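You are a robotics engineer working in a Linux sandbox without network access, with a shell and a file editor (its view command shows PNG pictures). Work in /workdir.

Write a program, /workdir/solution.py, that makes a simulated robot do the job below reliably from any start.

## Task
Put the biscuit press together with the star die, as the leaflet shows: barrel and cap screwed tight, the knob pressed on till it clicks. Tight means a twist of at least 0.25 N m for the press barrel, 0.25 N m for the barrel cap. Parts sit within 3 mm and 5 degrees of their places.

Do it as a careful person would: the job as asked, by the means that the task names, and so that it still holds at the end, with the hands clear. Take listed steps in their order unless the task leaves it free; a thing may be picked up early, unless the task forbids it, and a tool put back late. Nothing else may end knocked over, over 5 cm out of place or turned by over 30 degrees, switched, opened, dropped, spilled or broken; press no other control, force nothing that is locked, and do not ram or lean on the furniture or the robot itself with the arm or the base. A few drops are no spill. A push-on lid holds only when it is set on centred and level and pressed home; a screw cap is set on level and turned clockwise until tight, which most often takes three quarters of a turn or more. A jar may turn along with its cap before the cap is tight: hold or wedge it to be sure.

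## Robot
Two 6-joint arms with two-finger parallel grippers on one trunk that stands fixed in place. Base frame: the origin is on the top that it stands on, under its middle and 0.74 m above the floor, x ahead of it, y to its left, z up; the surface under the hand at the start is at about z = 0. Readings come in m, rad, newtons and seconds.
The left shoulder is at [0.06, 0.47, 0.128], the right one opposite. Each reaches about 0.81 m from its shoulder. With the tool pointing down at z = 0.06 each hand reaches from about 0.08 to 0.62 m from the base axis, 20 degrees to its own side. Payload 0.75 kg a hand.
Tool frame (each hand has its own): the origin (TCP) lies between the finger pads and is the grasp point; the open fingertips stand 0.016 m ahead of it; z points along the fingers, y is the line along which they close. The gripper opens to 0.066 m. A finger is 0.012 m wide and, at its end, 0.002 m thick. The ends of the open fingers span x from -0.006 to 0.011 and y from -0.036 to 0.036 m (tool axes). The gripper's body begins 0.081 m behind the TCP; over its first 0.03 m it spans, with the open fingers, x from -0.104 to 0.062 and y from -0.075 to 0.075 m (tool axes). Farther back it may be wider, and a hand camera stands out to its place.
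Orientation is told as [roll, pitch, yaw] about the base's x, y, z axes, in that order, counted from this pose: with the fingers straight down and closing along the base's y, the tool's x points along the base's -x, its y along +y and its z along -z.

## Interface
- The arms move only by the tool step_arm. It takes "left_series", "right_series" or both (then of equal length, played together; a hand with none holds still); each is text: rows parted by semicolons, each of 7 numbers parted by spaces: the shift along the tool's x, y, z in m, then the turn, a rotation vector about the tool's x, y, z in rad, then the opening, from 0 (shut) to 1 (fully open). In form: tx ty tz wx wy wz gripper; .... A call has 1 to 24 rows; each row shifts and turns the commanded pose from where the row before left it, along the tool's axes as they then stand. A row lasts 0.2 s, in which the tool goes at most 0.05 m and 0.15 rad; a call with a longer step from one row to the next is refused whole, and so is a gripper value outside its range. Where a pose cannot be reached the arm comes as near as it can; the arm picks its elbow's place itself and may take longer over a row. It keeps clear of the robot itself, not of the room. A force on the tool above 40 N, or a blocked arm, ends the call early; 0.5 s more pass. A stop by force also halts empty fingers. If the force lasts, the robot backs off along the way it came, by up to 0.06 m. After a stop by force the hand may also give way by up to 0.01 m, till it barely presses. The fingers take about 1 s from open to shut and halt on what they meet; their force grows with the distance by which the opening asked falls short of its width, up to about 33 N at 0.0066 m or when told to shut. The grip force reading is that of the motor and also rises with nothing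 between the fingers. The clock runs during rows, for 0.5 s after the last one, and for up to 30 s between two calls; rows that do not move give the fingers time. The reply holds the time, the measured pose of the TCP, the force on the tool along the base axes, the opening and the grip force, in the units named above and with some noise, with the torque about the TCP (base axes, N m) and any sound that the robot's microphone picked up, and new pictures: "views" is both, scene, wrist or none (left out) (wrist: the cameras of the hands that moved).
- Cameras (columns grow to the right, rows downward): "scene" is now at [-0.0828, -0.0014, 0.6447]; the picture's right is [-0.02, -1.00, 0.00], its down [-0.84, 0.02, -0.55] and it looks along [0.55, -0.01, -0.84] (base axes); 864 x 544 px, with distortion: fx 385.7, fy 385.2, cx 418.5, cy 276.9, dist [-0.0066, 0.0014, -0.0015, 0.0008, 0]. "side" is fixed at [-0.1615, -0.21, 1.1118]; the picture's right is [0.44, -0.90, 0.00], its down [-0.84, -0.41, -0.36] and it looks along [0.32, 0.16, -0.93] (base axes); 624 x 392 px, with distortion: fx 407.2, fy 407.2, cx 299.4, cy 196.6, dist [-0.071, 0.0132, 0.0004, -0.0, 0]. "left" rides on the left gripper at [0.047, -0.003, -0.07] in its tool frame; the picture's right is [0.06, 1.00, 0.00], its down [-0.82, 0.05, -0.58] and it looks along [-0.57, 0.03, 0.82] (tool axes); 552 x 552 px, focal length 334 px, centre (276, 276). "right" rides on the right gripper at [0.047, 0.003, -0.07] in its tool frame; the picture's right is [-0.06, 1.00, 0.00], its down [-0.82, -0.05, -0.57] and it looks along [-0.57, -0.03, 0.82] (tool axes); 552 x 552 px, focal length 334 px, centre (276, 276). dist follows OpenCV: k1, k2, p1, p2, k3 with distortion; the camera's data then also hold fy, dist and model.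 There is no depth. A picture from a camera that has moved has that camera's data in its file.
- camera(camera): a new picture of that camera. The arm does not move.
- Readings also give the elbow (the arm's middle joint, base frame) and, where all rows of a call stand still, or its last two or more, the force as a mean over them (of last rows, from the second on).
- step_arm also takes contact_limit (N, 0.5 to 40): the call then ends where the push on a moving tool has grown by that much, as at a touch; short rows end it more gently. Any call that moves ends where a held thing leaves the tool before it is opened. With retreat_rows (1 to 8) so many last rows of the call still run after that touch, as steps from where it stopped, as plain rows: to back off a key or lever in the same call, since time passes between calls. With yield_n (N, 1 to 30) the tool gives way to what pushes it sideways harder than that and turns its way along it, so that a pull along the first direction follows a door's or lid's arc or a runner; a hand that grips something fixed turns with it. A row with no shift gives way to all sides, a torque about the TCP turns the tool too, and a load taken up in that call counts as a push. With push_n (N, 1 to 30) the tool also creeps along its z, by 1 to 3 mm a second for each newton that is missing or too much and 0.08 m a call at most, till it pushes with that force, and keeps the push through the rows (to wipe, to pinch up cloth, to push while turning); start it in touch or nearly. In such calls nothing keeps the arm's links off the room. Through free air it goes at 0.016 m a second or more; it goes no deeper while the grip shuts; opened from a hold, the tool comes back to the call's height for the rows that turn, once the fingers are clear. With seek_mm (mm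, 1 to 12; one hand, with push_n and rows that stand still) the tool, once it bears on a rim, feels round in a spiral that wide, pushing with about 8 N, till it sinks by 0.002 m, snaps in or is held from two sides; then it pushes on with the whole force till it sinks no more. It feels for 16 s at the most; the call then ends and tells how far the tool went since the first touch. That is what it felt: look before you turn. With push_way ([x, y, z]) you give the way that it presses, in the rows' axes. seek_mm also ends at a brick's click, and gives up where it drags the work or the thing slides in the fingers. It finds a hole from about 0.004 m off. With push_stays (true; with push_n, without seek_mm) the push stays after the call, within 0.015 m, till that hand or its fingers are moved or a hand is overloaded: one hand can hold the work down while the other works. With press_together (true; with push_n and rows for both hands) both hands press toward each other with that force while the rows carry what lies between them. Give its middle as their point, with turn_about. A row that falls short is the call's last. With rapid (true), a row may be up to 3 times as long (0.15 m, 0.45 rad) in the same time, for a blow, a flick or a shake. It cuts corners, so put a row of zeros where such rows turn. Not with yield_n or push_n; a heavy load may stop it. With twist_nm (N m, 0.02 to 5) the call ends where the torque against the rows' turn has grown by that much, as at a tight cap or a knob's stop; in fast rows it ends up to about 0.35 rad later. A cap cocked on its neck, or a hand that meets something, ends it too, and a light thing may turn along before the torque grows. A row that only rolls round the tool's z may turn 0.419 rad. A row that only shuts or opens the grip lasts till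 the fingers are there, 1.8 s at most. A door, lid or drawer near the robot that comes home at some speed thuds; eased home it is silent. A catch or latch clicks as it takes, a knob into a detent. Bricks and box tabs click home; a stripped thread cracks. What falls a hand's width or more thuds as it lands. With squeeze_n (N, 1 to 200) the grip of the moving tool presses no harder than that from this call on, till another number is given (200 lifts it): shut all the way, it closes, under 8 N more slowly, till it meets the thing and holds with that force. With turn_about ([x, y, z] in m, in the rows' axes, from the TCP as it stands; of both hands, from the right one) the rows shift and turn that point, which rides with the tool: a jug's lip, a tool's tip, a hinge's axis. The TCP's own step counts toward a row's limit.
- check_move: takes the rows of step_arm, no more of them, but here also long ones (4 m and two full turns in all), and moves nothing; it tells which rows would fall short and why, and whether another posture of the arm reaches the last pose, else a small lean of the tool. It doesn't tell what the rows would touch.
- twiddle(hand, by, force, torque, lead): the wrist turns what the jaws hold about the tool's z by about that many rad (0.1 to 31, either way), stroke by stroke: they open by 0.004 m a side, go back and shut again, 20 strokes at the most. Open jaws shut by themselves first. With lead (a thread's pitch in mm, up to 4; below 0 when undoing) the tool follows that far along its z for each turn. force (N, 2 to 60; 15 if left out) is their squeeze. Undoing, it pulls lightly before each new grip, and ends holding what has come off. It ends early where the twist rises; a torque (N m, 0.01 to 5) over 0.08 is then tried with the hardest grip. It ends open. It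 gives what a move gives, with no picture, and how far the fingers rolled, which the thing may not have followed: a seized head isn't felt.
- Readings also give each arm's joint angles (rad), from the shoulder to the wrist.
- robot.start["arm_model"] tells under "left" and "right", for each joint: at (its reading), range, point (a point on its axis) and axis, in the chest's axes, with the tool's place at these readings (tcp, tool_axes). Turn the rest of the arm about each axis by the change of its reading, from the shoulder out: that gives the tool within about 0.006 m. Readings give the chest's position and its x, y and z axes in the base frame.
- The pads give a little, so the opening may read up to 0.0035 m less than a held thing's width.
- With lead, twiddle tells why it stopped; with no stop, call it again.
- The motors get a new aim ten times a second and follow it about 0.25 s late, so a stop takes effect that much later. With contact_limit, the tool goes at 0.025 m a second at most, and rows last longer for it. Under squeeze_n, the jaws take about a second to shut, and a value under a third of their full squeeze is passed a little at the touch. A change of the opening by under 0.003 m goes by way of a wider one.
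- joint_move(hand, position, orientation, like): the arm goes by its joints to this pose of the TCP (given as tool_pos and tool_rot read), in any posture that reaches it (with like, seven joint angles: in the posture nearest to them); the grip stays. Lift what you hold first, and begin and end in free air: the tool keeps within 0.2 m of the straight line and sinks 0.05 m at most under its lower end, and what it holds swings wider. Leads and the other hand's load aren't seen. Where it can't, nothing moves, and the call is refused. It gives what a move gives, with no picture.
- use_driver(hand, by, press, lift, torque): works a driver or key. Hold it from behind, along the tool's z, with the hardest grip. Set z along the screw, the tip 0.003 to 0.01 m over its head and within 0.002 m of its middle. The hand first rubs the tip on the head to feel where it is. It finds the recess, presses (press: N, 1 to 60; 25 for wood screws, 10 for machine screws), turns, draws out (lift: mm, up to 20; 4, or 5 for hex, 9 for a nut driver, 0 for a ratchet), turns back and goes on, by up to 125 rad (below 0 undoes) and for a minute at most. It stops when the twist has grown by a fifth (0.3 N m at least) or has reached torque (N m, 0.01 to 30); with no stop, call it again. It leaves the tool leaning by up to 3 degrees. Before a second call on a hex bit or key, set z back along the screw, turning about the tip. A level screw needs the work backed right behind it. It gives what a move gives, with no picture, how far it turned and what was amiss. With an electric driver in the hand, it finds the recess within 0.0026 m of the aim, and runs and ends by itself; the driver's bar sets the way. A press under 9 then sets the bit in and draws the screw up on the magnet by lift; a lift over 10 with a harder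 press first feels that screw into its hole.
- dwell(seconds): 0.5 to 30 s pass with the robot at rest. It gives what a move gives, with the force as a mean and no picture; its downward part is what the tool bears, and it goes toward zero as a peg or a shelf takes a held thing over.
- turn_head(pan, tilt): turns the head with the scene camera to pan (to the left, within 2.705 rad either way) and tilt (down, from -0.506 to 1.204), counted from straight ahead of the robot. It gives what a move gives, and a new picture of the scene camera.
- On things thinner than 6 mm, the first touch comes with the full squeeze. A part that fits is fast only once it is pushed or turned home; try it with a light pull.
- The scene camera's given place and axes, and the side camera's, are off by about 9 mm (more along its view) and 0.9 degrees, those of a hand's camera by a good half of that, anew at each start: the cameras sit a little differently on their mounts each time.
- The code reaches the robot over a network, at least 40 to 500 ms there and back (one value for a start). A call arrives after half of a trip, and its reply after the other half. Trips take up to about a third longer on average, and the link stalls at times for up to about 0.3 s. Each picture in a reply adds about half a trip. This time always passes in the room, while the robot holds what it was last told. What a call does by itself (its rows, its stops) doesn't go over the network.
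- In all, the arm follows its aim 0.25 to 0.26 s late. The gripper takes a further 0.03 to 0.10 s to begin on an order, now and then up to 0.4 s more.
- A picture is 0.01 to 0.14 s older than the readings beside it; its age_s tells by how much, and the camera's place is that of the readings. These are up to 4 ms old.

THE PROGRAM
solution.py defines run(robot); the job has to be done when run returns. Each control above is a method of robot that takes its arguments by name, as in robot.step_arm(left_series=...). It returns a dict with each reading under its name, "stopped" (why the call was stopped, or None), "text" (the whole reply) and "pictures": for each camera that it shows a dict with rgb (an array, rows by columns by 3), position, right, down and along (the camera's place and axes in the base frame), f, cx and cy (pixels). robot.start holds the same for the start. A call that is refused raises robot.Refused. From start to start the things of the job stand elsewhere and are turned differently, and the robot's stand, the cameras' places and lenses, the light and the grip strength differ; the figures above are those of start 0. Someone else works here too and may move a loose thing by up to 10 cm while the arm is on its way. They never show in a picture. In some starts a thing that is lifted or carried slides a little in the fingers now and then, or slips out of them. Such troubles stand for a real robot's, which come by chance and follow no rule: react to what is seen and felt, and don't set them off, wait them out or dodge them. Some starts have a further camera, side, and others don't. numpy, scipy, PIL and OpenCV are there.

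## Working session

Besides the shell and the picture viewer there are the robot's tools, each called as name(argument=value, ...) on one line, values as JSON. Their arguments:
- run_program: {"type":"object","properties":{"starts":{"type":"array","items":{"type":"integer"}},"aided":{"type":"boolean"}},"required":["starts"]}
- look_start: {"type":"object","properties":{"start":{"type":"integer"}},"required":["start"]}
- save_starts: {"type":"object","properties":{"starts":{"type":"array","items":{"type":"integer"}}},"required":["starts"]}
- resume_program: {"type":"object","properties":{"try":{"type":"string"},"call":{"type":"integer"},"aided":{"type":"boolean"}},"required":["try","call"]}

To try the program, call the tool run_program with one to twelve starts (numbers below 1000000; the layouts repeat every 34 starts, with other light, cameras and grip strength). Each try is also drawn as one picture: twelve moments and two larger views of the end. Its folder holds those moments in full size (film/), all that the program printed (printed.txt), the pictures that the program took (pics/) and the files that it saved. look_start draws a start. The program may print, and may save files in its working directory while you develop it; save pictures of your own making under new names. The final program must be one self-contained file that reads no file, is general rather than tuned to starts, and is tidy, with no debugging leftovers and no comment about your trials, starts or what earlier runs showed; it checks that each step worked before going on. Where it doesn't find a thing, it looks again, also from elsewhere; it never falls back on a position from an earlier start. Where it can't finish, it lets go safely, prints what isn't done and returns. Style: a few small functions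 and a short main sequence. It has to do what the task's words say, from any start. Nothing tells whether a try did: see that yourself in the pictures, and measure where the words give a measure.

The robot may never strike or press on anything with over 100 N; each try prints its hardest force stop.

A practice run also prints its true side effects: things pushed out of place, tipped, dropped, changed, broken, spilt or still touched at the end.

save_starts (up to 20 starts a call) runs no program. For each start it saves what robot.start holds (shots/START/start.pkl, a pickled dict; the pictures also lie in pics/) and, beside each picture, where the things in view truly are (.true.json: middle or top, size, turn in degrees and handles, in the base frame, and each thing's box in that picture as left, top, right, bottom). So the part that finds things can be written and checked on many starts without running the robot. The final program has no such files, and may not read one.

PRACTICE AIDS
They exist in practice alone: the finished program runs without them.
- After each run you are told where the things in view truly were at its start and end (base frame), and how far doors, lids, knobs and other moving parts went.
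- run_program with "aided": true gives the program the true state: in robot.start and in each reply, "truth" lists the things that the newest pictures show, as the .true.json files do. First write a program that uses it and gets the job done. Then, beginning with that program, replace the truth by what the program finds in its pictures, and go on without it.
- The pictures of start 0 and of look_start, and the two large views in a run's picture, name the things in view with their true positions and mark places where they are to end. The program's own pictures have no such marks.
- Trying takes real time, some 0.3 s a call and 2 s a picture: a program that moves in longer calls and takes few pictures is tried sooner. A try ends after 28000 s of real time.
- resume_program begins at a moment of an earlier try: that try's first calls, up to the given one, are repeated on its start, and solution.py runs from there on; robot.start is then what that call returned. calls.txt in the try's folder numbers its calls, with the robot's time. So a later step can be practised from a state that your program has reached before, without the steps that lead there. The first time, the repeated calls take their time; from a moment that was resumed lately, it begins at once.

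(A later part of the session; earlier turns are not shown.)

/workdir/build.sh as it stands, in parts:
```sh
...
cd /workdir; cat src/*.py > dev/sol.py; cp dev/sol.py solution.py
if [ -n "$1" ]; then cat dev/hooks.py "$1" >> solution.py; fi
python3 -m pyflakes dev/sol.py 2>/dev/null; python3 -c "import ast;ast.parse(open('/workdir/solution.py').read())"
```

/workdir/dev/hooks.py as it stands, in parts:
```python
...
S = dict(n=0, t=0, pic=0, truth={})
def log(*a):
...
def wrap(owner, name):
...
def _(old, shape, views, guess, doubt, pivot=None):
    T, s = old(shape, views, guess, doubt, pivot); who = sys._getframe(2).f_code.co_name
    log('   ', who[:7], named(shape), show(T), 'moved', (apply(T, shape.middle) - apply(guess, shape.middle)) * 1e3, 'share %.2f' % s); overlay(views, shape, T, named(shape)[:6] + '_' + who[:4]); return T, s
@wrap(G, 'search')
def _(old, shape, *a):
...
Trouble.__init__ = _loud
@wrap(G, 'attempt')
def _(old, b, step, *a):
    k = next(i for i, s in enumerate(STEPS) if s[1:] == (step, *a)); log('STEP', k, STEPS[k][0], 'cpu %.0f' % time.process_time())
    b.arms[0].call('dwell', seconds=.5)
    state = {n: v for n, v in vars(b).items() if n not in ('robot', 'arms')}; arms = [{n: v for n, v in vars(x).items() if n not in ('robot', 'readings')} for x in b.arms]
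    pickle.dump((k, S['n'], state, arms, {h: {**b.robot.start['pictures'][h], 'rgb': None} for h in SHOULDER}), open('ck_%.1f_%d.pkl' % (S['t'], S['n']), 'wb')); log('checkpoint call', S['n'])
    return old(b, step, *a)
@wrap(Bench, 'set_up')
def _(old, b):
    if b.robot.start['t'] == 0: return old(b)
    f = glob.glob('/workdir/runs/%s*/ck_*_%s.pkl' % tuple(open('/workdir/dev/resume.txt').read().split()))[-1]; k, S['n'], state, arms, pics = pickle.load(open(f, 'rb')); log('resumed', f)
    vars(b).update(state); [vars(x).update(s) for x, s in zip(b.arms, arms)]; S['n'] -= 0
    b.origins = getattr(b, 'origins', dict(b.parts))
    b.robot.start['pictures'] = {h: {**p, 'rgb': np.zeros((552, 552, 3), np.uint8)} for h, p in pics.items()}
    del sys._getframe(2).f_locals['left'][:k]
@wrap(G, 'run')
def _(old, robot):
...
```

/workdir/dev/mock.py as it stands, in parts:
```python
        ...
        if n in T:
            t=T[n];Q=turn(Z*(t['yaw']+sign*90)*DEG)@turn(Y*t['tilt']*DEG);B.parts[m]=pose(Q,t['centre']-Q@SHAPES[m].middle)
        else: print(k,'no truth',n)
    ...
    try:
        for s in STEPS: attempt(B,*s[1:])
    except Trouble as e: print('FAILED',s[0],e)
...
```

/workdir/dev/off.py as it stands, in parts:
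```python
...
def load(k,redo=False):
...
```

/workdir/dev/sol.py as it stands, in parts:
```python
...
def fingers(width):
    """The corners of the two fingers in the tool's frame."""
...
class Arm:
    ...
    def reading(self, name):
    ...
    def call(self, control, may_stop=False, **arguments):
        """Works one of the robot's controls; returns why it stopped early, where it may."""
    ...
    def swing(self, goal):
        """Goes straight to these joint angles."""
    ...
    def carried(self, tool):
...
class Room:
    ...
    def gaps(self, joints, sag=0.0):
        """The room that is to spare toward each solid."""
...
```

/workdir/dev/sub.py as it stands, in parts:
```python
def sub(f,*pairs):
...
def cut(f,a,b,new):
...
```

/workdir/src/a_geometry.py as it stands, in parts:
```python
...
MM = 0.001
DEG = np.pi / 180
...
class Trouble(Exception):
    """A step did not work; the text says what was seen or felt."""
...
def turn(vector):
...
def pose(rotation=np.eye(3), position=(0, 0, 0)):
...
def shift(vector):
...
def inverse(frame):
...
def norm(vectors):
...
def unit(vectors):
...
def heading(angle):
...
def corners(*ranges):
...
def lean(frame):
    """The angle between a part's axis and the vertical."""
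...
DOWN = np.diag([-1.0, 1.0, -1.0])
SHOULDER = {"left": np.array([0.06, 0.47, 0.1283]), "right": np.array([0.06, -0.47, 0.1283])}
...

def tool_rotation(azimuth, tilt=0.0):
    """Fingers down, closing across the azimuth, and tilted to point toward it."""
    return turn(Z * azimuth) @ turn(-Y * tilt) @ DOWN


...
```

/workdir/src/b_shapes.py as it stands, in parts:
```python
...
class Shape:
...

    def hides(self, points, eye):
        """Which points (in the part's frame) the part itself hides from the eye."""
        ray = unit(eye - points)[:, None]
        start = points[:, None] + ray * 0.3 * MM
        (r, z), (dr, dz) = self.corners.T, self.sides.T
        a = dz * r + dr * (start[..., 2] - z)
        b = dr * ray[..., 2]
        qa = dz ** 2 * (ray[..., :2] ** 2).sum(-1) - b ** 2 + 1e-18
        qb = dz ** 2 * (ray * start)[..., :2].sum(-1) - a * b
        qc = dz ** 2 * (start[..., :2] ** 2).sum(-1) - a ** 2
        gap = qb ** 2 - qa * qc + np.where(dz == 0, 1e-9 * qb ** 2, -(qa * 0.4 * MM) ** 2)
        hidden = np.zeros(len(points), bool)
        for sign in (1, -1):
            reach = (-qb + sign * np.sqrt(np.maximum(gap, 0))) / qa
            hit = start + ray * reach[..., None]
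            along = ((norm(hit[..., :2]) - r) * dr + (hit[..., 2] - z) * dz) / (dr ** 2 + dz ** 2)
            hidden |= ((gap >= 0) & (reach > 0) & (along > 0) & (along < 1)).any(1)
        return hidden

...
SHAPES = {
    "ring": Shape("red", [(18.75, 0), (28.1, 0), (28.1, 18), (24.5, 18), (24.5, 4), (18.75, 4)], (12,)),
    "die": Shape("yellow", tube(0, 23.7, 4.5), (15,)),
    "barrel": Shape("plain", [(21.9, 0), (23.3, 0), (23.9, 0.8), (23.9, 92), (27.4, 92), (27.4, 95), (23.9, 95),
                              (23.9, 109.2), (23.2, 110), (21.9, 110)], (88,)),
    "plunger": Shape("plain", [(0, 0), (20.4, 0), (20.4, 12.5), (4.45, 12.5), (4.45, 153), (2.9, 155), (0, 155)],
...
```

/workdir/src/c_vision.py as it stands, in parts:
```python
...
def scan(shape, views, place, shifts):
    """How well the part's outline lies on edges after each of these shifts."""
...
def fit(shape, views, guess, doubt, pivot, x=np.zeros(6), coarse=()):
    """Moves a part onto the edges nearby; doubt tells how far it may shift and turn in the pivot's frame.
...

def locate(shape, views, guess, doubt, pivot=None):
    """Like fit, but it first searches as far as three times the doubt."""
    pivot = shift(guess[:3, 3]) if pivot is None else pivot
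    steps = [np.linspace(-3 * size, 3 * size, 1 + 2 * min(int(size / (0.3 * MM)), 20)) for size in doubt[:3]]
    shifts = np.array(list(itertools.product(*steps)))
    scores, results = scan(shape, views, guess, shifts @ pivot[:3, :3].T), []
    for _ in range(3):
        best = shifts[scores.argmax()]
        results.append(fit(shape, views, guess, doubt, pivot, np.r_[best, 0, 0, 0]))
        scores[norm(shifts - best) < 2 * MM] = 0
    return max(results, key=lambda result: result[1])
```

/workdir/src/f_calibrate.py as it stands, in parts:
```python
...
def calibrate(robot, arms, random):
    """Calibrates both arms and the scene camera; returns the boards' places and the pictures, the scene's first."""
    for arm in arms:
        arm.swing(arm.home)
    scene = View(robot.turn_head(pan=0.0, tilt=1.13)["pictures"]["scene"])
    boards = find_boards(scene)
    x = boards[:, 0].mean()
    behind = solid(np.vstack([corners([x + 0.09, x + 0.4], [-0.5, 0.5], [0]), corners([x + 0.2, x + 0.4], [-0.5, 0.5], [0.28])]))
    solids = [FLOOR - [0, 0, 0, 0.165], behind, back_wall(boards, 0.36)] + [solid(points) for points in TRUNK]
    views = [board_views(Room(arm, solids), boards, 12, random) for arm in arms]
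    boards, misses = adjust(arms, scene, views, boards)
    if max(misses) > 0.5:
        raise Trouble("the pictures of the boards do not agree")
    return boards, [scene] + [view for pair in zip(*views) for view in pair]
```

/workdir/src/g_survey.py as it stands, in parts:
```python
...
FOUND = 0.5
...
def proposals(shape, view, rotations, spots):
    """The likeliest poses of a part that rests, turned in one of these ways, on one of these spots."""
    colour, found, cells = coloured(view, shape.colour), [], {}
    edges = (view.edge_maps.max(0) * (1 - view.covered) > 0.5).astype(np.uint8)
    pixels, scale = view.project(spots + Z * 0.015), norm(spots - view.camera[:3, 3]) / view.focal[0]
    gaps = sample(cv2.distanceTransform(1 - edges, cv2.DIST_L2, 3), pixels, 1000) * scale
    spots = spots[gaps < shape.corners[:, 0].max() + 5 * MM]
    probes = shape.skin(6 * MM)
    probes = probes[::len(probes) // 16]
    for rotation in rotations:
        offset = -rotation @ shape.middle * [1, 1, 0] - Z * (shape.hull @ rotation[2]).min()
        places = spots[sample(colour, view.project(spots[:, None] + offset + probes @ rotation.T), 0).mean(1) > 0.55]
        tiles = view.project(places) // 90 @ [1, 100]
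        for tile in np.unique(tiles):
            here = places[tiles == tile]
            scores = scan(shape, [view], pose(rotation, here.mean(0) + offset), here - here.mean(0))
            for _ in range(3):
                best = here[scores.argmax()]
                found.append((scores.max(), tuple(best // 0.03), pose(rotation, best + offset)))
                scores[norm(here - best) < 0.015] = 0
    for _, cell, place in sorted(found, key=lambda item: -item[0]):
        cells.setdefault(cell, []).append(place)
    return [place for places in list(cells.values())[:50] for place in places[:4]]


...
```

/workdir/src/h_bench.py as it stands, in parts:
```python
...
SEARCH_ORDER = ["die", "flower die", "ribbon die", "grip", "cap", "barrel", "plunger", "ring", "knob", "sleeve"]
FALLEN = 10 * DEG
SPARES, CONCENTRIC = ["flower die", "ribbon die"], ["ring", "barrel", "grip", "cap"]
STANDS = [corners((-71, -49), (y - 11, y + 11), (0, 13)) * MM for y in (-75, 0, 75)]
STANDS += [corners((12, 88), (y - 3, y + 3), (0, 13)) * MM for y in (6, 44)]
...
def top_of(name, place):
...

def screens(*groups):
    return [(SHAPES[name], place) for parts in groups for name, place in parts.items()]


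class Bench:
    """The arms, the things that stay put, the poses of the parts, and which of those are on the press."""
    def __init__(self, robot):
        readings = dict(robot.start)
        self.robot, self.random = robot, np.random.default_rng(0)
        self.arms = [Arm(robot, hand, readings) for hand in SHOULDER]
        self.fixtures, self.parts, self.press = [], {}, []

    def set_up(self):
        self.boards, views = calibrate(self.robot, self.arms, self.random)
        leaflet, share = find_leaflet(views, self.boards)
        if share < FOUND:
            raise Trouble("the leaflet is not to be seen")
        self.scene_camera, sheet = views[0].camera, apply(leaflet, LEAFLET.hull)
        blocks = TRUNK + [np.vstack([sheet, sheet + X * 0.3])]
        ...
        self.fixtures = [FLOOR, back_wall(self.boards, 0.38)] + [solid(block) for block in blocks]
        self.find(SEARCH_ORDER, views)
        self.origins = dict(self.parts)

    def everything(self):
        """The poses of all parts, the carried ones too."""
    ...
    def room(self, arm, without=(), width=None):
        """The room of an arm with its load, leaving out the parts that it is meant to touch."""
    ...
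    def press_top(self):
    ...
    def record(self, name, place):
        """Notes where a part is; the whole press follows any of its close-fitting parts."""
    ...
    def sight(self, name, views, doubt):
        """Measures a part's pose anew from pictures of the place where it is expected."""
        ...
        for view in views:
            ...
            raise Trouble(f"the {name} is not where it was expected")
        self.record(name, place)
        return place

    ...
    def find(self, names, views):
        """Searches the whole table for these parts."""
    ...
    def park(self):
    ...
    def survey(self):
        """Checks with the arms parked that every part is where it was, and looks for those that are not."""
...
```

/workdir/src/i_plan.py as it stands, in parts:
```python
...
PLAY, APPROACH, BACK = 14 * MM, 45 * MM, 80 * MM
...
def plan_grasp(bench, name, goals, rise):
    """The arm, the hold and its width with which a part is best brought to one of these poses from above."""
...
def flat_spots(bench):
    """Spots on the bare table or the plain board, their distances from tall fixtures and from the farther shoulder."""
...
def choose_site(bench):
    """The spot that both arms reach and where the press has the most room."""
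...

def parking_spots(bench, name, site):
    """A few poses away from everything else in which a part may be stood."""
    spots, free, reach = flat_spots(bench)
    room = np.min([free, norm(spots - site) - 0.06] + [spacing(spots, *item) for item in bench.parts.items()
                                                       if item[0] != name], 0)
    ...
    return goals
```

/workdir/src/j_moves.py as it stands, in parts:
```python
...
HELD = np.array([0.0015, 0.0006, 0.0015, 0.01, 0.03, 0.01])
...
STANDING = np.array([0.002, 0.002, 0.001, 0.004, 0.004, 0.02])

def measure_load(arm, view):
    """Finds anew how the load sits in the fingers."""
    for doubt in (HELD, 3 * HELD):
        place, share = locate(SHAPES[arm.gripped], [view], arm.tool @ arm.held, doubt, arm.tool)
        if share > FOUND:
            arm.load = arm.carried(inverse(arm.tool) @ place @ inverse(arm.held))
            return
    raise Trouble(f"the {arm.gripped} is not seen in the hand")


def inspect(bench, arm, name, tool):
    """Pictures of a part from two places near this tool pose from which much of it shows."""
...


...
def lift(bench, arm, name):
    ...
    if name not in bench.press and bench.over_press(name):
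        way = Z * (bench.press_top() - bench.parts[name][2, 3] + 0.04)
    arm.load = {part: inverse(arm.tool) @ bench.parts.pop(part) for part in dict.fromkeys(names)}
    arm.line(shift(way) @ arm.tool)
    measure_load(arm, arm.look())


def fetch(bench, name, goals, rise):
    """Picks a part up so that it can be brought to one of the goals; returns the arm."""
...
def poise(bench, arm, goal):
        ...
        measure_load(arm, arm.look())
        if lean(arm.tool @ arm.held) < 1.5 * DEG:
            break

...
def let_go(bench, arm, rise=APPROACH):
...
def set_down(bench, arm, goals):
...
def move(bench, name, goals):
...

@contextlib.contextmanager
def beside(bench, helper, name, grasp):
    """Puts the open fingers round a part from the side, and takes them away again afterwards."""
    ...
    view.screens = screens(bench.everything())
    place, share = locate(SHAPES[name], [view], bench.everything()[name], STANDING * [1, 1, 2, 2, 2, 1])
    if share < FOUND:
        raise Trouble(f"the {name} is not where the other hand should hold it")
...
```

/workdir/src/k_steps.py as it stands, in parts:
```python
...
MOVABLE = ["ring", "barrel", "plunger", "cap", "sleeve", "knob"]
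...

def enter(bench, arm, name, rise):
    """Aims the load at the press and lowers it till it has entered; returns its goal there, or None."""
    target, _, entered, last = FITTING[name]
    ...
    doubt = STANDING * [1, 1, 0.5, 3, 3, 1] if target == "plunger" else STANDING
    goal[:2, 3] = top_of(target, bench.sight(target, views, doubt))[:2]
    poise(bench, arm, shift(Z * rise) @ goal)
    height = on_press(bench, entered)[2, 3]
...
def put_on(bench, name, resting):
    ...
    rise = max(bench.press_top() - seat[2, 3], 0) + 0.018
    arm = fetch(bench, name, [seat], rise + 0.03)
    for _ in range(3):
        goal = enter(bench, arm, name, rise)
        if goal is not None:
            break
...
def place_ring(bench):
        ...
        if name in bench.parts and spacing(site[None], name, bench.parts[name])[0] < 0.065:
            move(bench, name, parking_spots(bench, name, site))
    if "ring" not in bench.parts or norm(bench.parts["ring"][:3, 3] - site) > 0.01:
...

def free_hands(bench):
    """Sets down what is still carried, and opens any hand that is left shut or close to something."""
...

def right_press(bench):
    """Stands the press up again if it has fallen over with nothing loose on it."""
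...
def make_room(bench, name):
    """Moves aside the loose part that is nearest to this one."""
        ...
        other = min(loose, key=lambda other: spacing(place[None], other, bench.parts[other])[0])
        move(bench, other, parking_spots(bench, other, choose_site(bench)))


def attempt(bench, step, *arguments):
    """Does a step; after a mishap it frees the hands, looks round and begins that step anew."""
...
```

```bash
cd /workdir && cat > /tmp/p1.py <<'EOF'
import sys;sys.path.insert(0,'/workdir/dev')
from sub import *
# wider second search inside locate
cut('src/c_vision.py','def locate(',None,'''def sweep(shape, views, guess, doubt, pivot):
    """Like fit, but it first searches as far as three times the doubt."""
    steps = [np.linspace(-3 * size, 3 * size, 1 + 2 * min(int(size / (0.3 * MM)), 20)) for size in doubt[:3]]
    shifts = corners(*steps)
    scores, results = scan(shape, views, guess, shifts @ pivot[:3, :3].T), []
    for _ in range(3):
        best = shifts[scores.argmax()]
        results.append(fit(shape, views, guess, doubt, pivot, np.r_[best, 0, 0, 0]))
        scores[norm(shifts - best) < 2 * MM] = 0
    return max(results, key=lambda result: result[1])


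def locate(shape, views, guess, doubt, pivot):
    """Like sweep, but where the match is poor it searches farther and takes a clearly better one."""
    near = sweep(shape, views, guess, doubt, pivot)
    far = sweep(shape, views, guess, 3 * doubt, pivot) if near[1] < 0.72 else near
    return far if far[1] > max(near[1] + 0.1, 0.6) else near
''')
cut('src/j_moves.py','def measure_load','def inspect','''def measure_load(arm, view):
    """Finds anew how the load sits in the fingers."""
    place, share = locate(SHAPES[arm.gripped], [view], arm.tool @ arm.held, HELD, arm.tool)
    if share < FOUND:
        raise Trouble(f"the {arm.gripped} is not seen in the hand")
    arm.load = arm.carried(inverse(arm.tool) @ place @ inverse(arm.held))


''')
sub('src/j_moves.py',
'''    place, share = locate(SHAPES[name], [view], bench.everything()[name], STANDING * [1, 1, 2, 2, 2, 1])
''','''    place = bench.everything()[name]
    place, share = locate(SHAPES[name], [view], place, STANDING * [1, 1, 2, 2, 2, 1], shift(place[:3, 3]))
''',
'''        way = Z * (bench.press_top() - bench.parts[name][2, 3] + 0.04)
''','''        way = Z * (bench.press_top() - bench.parts[name][2, 3] + 0.04)
    else:
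        bench.origins[name] = bench.parts[name]
''',
'''        if lean(arm.tool @ arm.held) < 1.5 * DEG:
''','''        if lean(inverse(goal) @ arm.tool @ arm.held) < 1.5 * DEG:
''',
'''@contextlib.contextmanager
def beside''','''def stand_up(bench, name):
    """Stands a lying part up in the open; one that lies too cramped for that is first laid down there."""
    spots = parking_spots(bench, name)
    try:
        plan_grasp(bench, name, spots, APPROACH)
    except NoRoom:
        move(bench, name, [lying_on(spot, name) for spot in spots])
    move(bench, name, parking_spots(bench, name))


@contextlib.contextmanager
def beside''')
sub('src/i_plan.py',
'''def parking_spots(bench, name, site):
    """A few poses away from everything else in which a part may be stood."""
    spots, free, reach = flat_spots(bench)
''','''def lying_on(spot, name):
    """The pose of a part that lies on this spot with its top toward the nearer shoulder."""
    shape, way = SHAPES[name], nearer_shoulder(spot) - spot[:3, 3]
    return spot @ shape.resting(turn(Z * np.arctan2(way[1], way[0])) @ turn(Y * shape.tilts[0] * DEG))


def parking_spots(bench, name):
    """A few poses away from everything else in which a part may be stood."""
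    spots, free, reach = flat_spots(bench)
    site = bench.parts["ring"][:3, 3] if bench.press and "ring" in bench.parts else choose_site(bench)
''')
sub('src/b_shapes.py','''    def hides(self''','''    def resting(self, rotation):
        """The pose in which the part, turned this way, rests on the origin."""
        return pose(rotation, -rotation @ self.middle * [1, 1, 0] - Z * (self.hull @ rotation[2]).min())

    def hides(self''')
sub('src/g_survey.py','''        offset = -rotation @ shape.middle * [1, 1, 0] - Z * (shape.hull @ rotation[2]).min()
''','''        offset = shape.resting(rotation)[:3, 3]
''')
sub('src/a_geometry.py','''def tool_rotation(''','''def nearer_shoulder(frame):
    return SHOULDER["left" if frame[1, 3] > 0 else "right"]


def tool_rotation(''')
sub('src/h_bench.py',
'''        self.fixtures, self.parts, self.press = [], {}, []
''','''        self.fixtures, self.parts, self.origins, self.press = [], {}, {}, []
''',
'''        self.find(SEARCH_ORDER, views)
        self.origins = dict(self.parts)
''','''        self.find(SEARCH_ORDER, views)
''',
'''def screens(''','''def either_way(name, place):
    """Of a part whose two ends are alike, the pose with its top up or toward the nearer shoulder."""
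    if name in REVERSIBLE and place[:3, 2] @ (unit(nearer_shoulder(place) - place[:3, 3]) * [1, 1, 0] + Z) < 0:
        return pose(place[:3, :3] @ DOWN, top_of(name, place))
    return place


def screens(''',
'''                    self.record(name, place)
                elif''','''                    self.record(name, either_way(name, place))
                elif''',
'''SPARES, CONCENTRIC = ["flower die", "ribbon die"], ["ring", "barrel", "grip", "cap"]
''','''SPARES, CONCENTRIC, REVERSIBLE = ["flower die", "ribbon die"], ["ring", "barrel", "grip", "cap"], ["sleeve"]
''')
sub('src/f_calibrate.py','''    for arm in arms:
        arm.swing(arm.home)
    scene''','''    for arm in arms:
        arm.errors = np.zeros(18)
        arm.swing(arm.home)
    scene''')
sub('src/k_steps.py',
'''def enter(bench, arm, name, rise):
    """Aims the load at the press and lowers it till it has entered; returns its goal there, or None."""''',
'''def enter(bench, arm, name, rise, offset):
    """Aims the load at the press and lowers it till it has entered; returns its goal there, or None."""''',
'''    goal[:2, 3] = top_of(target, bench.sight(target, views, doubt))[:2]
''','''    goal[:2, 3] = (top_of(target, bench.sight(target, views, doubt)) + offset)[:2]
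''',
'''    arm = fetch(bench, name, [seat], rise + 0.03)
    for _ in range(3):
        goal = enter(bench, arm, name, rise)
''','''    if name in ("sleeve", "knob") and lean(bench.parts.get(name, seat)) > 3 * FALLEN:
        stand_up(bench, name)
    arm = fetch(bench, name, [seat], rise + 0.03)
    for offset in (0 * Z, 0 * Z, *heading(np.radians([0, 120, 240])) * 1.5 * MM):
        goal = enter(bench, arm, name, rise, offset)
''',
'parking_spots(bench, name, site))','parking_spots(bench, name))',
'parking_spots(bench, other, choose_site(bench))','parking_spots(bench, other)')
cut('src/k_steps.py','def free_hands','def right_press','''def put_aside(bench, arm):
    """Sets the load down in the open, or else where it was taken from."""
    name = arm.gripped
    if name in bench.press:
        return set_down(bench, arm, [shift(choose_site(bench) + Z * norm((arm.held - arm.load["ring"])[:3, 3]))])
    if name in MOVABLE or name not in bench.origins:
        with contextlib.suppress(NoRoom):
            return set_down(bench, arm, parking_spots(bench, name))
    return set_down(bench, arm, [bench.origins[name]])


def free_hands(bench):
    """Sets down what is still carried, and opens any hand that is left shut or close to something."""
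    for arm in bench.arms:
        if arm.load and arm.reading("width") > 3 * MM:
            put_aside(bench, arm)
        elif arm.opening == 0 or bench.room(arm).gaps(arm.joints).min() < 0.01:
            let_go(bench, arm)


''')
cut('src/k_steps.py','def attempt(',None,'''def get_ready(bench, mishap):
    """Frees the hands, looks round, and puts right what a mishap has left."""
    free_hands(bench)
    bench.survey()
    if isinstance(mishap, NoRoom):
        make_room(bench, mishap.name)
    right_press(bench)


def attempt(bench, step, *arguments):
    """Does a step, and begins it anew after a mishap."""
    mishap = None
    for _ in range(5):
        try:
            if bench.fixtures:
                get_ready(bench, mishap)
            return step(bench, *arguments)
        except Trouble as trouble:
            print(f"Mishap: {trouble}.")
            mishap = trouble
    raise mishap


STEPS = [("find the things", Bench.set_up), ("stand the ring", place_ring), ("lay the star die in", mount, "die"),
         ("set the barrel in", mount, "barrel"), ("screw the barrel tight", tighten_barrel),
         ("put the plunger in", mount, "plunger"), ("put the finger grip on", mount, "grip"),
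         ("set the cap on", mount, "cap"), ("screw the cap tight", tighten_cap),
         ("put the sleeve on", mount, "sleeve"), ("press the knob on", mount, "knob")]


def run(robot):
    bench, left = Bench(robot), list(STEPS)
    try:
        while left:
            attempt(bench, *left[0][1:])
            del left[0]
        print("The press is put together.")
    except Trouble as trouble:
        print(f"Stopped: {trouble}. Not done: {', '.join(step[0] for step in left)}.")
    with contextlib.suppress(Trouble):
        if bench.fixtures:
            free_hands(bench)
            bench.park()
''')
# hooks
cut('dev/hooks.py',"@wrap(G, 'attempt')","@wrap(G, 'run')","""@wrap(G, 'attempt')
def _(old, b, step, *a):
    k = next(i for i, s in enumerate(STEPS) if s[1:] == (step, *a))
    if k == 0 and b.robot.start['t'] > 0:
        f = glob.glob('/workdir/runs/%s*/ck_*_%s.pkl' % tuple(open('/workdir/dev/resume.txt').read().split()))[-1]; k, S['n'], state, arms, pics = pickle.load(open(f, 'rb')); log('resumed', f)
        vars(b).update(state); [vars(x).update(s) for x, s in zip(b.arms, arms)]
        b.robot.start['pictures'] = {h: {**p, 'rgb': np.zeros((552, 552, 3), np.uint8)} for h, p in pics.items()}
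        del sys._getframe(2).f_locals['left'][:k]; return
    log('STEP', k - 1, STEPS[k][0], 'cpu %.0f' % time.process_time())
    if k:
        b.arms[0].call('dwell', seconds=.5)
        state = {n: v for n, v in vars(b).items() if n not in ('robot', 'arms')}; arms = [{n: v for n, v in vars(x).items() if n not in ('robot', 'readings')} for x in b.arms]
        pickle.dump((k - 1, S['n'], state, arms, {h: {**b.robot.start['pictures'][h], 'rgb': None} for h in SHOULDER}), open('ck_%.1f_%d.pkl' % (S['t'], S['n']), 'wb')); log('checkpoint call', S['n'])
    return old(b, step, *a)
""")
sub('dev/hooks.py',"""    T, s = old(shape, views, guess, doubt, pivot); who""","""    S['sweeps'] = []; T, s = old(shape, views, guess, doubt, pivot); who""",
"'share %.2f' % s);","'share %.2f' % s, ' '.join(S['sweeps']) if len(S['sweeps']) > 1 else '');",
"@wrap(G, 'search')","""@wrap(G, 'sweep')
def _(old, *a):
    r = old(*a); S['sweeps'].append('%.2f' % r[1]); return r
@wrap(G, 'search')""")
sub('dev/mock.py',"for s in STEPS: attempt","for s in STEPS[1:]: attempt","B.parts[m]=pose(Q,t['centre']-Q@SHAPES[m].middle)","B.parts[m]=either_way(m,pose(Q,t['centre']-Q@SHAPES[m].middle))")
EOF
python3 /tmp/p1.py && ./build.sh dev/none.py && export OMP_NUM_THREADS=1 OPENBLAS_NUM_THREADS=1 && (python3 dev/mock.py 13 -13 14 16 -16 > /tmp/m1.txt 2>&1 & python3 dev/mock.py 23 -23 28 29 32 > /tmp/m2.txt 2>&1; wait; cat /tmp/m1.txt /tmp/m2.txt | cut -c1-600)
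```

```text
13 site [230. -10.   0.] ring:r t0 c47 | die:r t0 c16 | barrel:l t0 c65 | TURN r | plunger:r t15 c109 | grip:r t0 c5 | cap:l t-15 c45 | TURN l | sleeve:r t45 c4 | sleeve:r t45 c4 | sleeve:r t-15 c61 | knob:r t30 c3 | knob:r t30 c3 | knob:r t15 c71 calls 780 pics 86 cpu 53
-13 site [230. -10.   0.] ring:r t0 c47 | die:r t0 c16 | barrel:l t0 c65 | TURN r | plunger:r t15 c109 | grip:r t0 c5 | cap:l t-15 c45 | TURN l | sleeve:r t45 c4 | sleeve:r t45 c4 | sleeve:r t-15 c61 | knob:l t55 c5 | knob:l t55 c5 | knob:l t15 c40 calls 779 pics 86 cpu 56
14 site [260.   0.   0.] ring:l t0 c43 | die:r t0 c16 | barrel:l t55 c33 | [m15 n3 -1 33 inspect] | TURN r | plunger:l t-30 c118 | grip:r t15 c6 | cap:l t-15 c17 | TURN r | sleeve:r t-45 c3 | sleeve:r t-45 c3 | sleeve:r t-15 c30 | knob:l t15 c30 calls 714 pics 80 cpu 50
16 site [150.   0.   0.] plunger:l t0 c123 | ring:r t0 c46 | die:r t0 c16 | barrel:l t0 c79 | TURN r | plunger:l t15 c129 | grip:r t0 c5 | cap:l t0 c70 | TURN r | sleeve:r t0 c23 | knob:r t-45 c13 | knob:r t-45 c13 | [m15 n4 26 -13 come_over] | [m15 n1 -15 63 inspect] | knob:r t-15 c55 calls 766 pics 86 cpu 67
-16 site [150.   0.   0.] plunger:l t0 c123 | ring:r t0 c46 | die:r t0 c16 | barrel:l t0 c79 | TURN l | plunger:l t15 c129 | grip:r t0 c5 | cap:l t0 c70 | TURN r | sleeve:r t0 c23 | knob:l t-85 c5 | knob:l t30 c9 | knob:l t-15 c61 calls 809 pics 92 cpu 62
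23 site [130. -30.   0.] ring:l t0 c40 | die:r t0 c16 | barrel:l t0 c67 | TURN r | plunger:l t-70 c34 | grip:r t0 c5 | cap:l t-30 c30 | TURN r | sleeve:r t-30 c25 | knob:l t15 c19 calls 667 pics 74 cpu 44
-23 site [130. -30.   0.] ring:l t0 c40 | die:r t0 c16 | barrel:l t0 c67 | TURN r | plunger:l t-45 c118 | grip:r t0 c5 | cap:l t-30 c30 | TURN r | sleeve:r t-30 c25 | knob:l t15 c19 calls 667 pics 74 cpu 45
28 site [140.  20.   0.] ring:r t0 c5 | [m15 n3 -6 29 come_over] | die:r t0 c11 | barrel:r t-30 c20 | TURN r | plunger:r t15 c107 | grip:r t0 c5 | cap:l t0 c56 | TURN l | sleeve:r t-15 c12 | knob:l t0 c55 calls 673 pics 74 cpu 46
29 site [130.   0.   0.] ring:r t0 c19 | die:r t0 c16 | barrel:r t-30 c2 | TURN r | plunger:l t15 c98 | grip:r t0 c5 | cap:l t0 c10 | TURN r | sleeve:r t-15 c28 | knob:l t0 c40 calls 657 pics 74 cpu 49
32 site [130.  20.   0.] ring:r t0 c18 | die:r t0 c16 | barrel:r t85 c2 | [m15 n3 -0 24 inspect] | TURN l | plunger:l t15 c108 | grip:r t0 c5 | cap:l t0 c45 | TURN l | sleeve:r t-15 c18 | knob:l t0 c21 calls 677 pics 74 cpu 49
```

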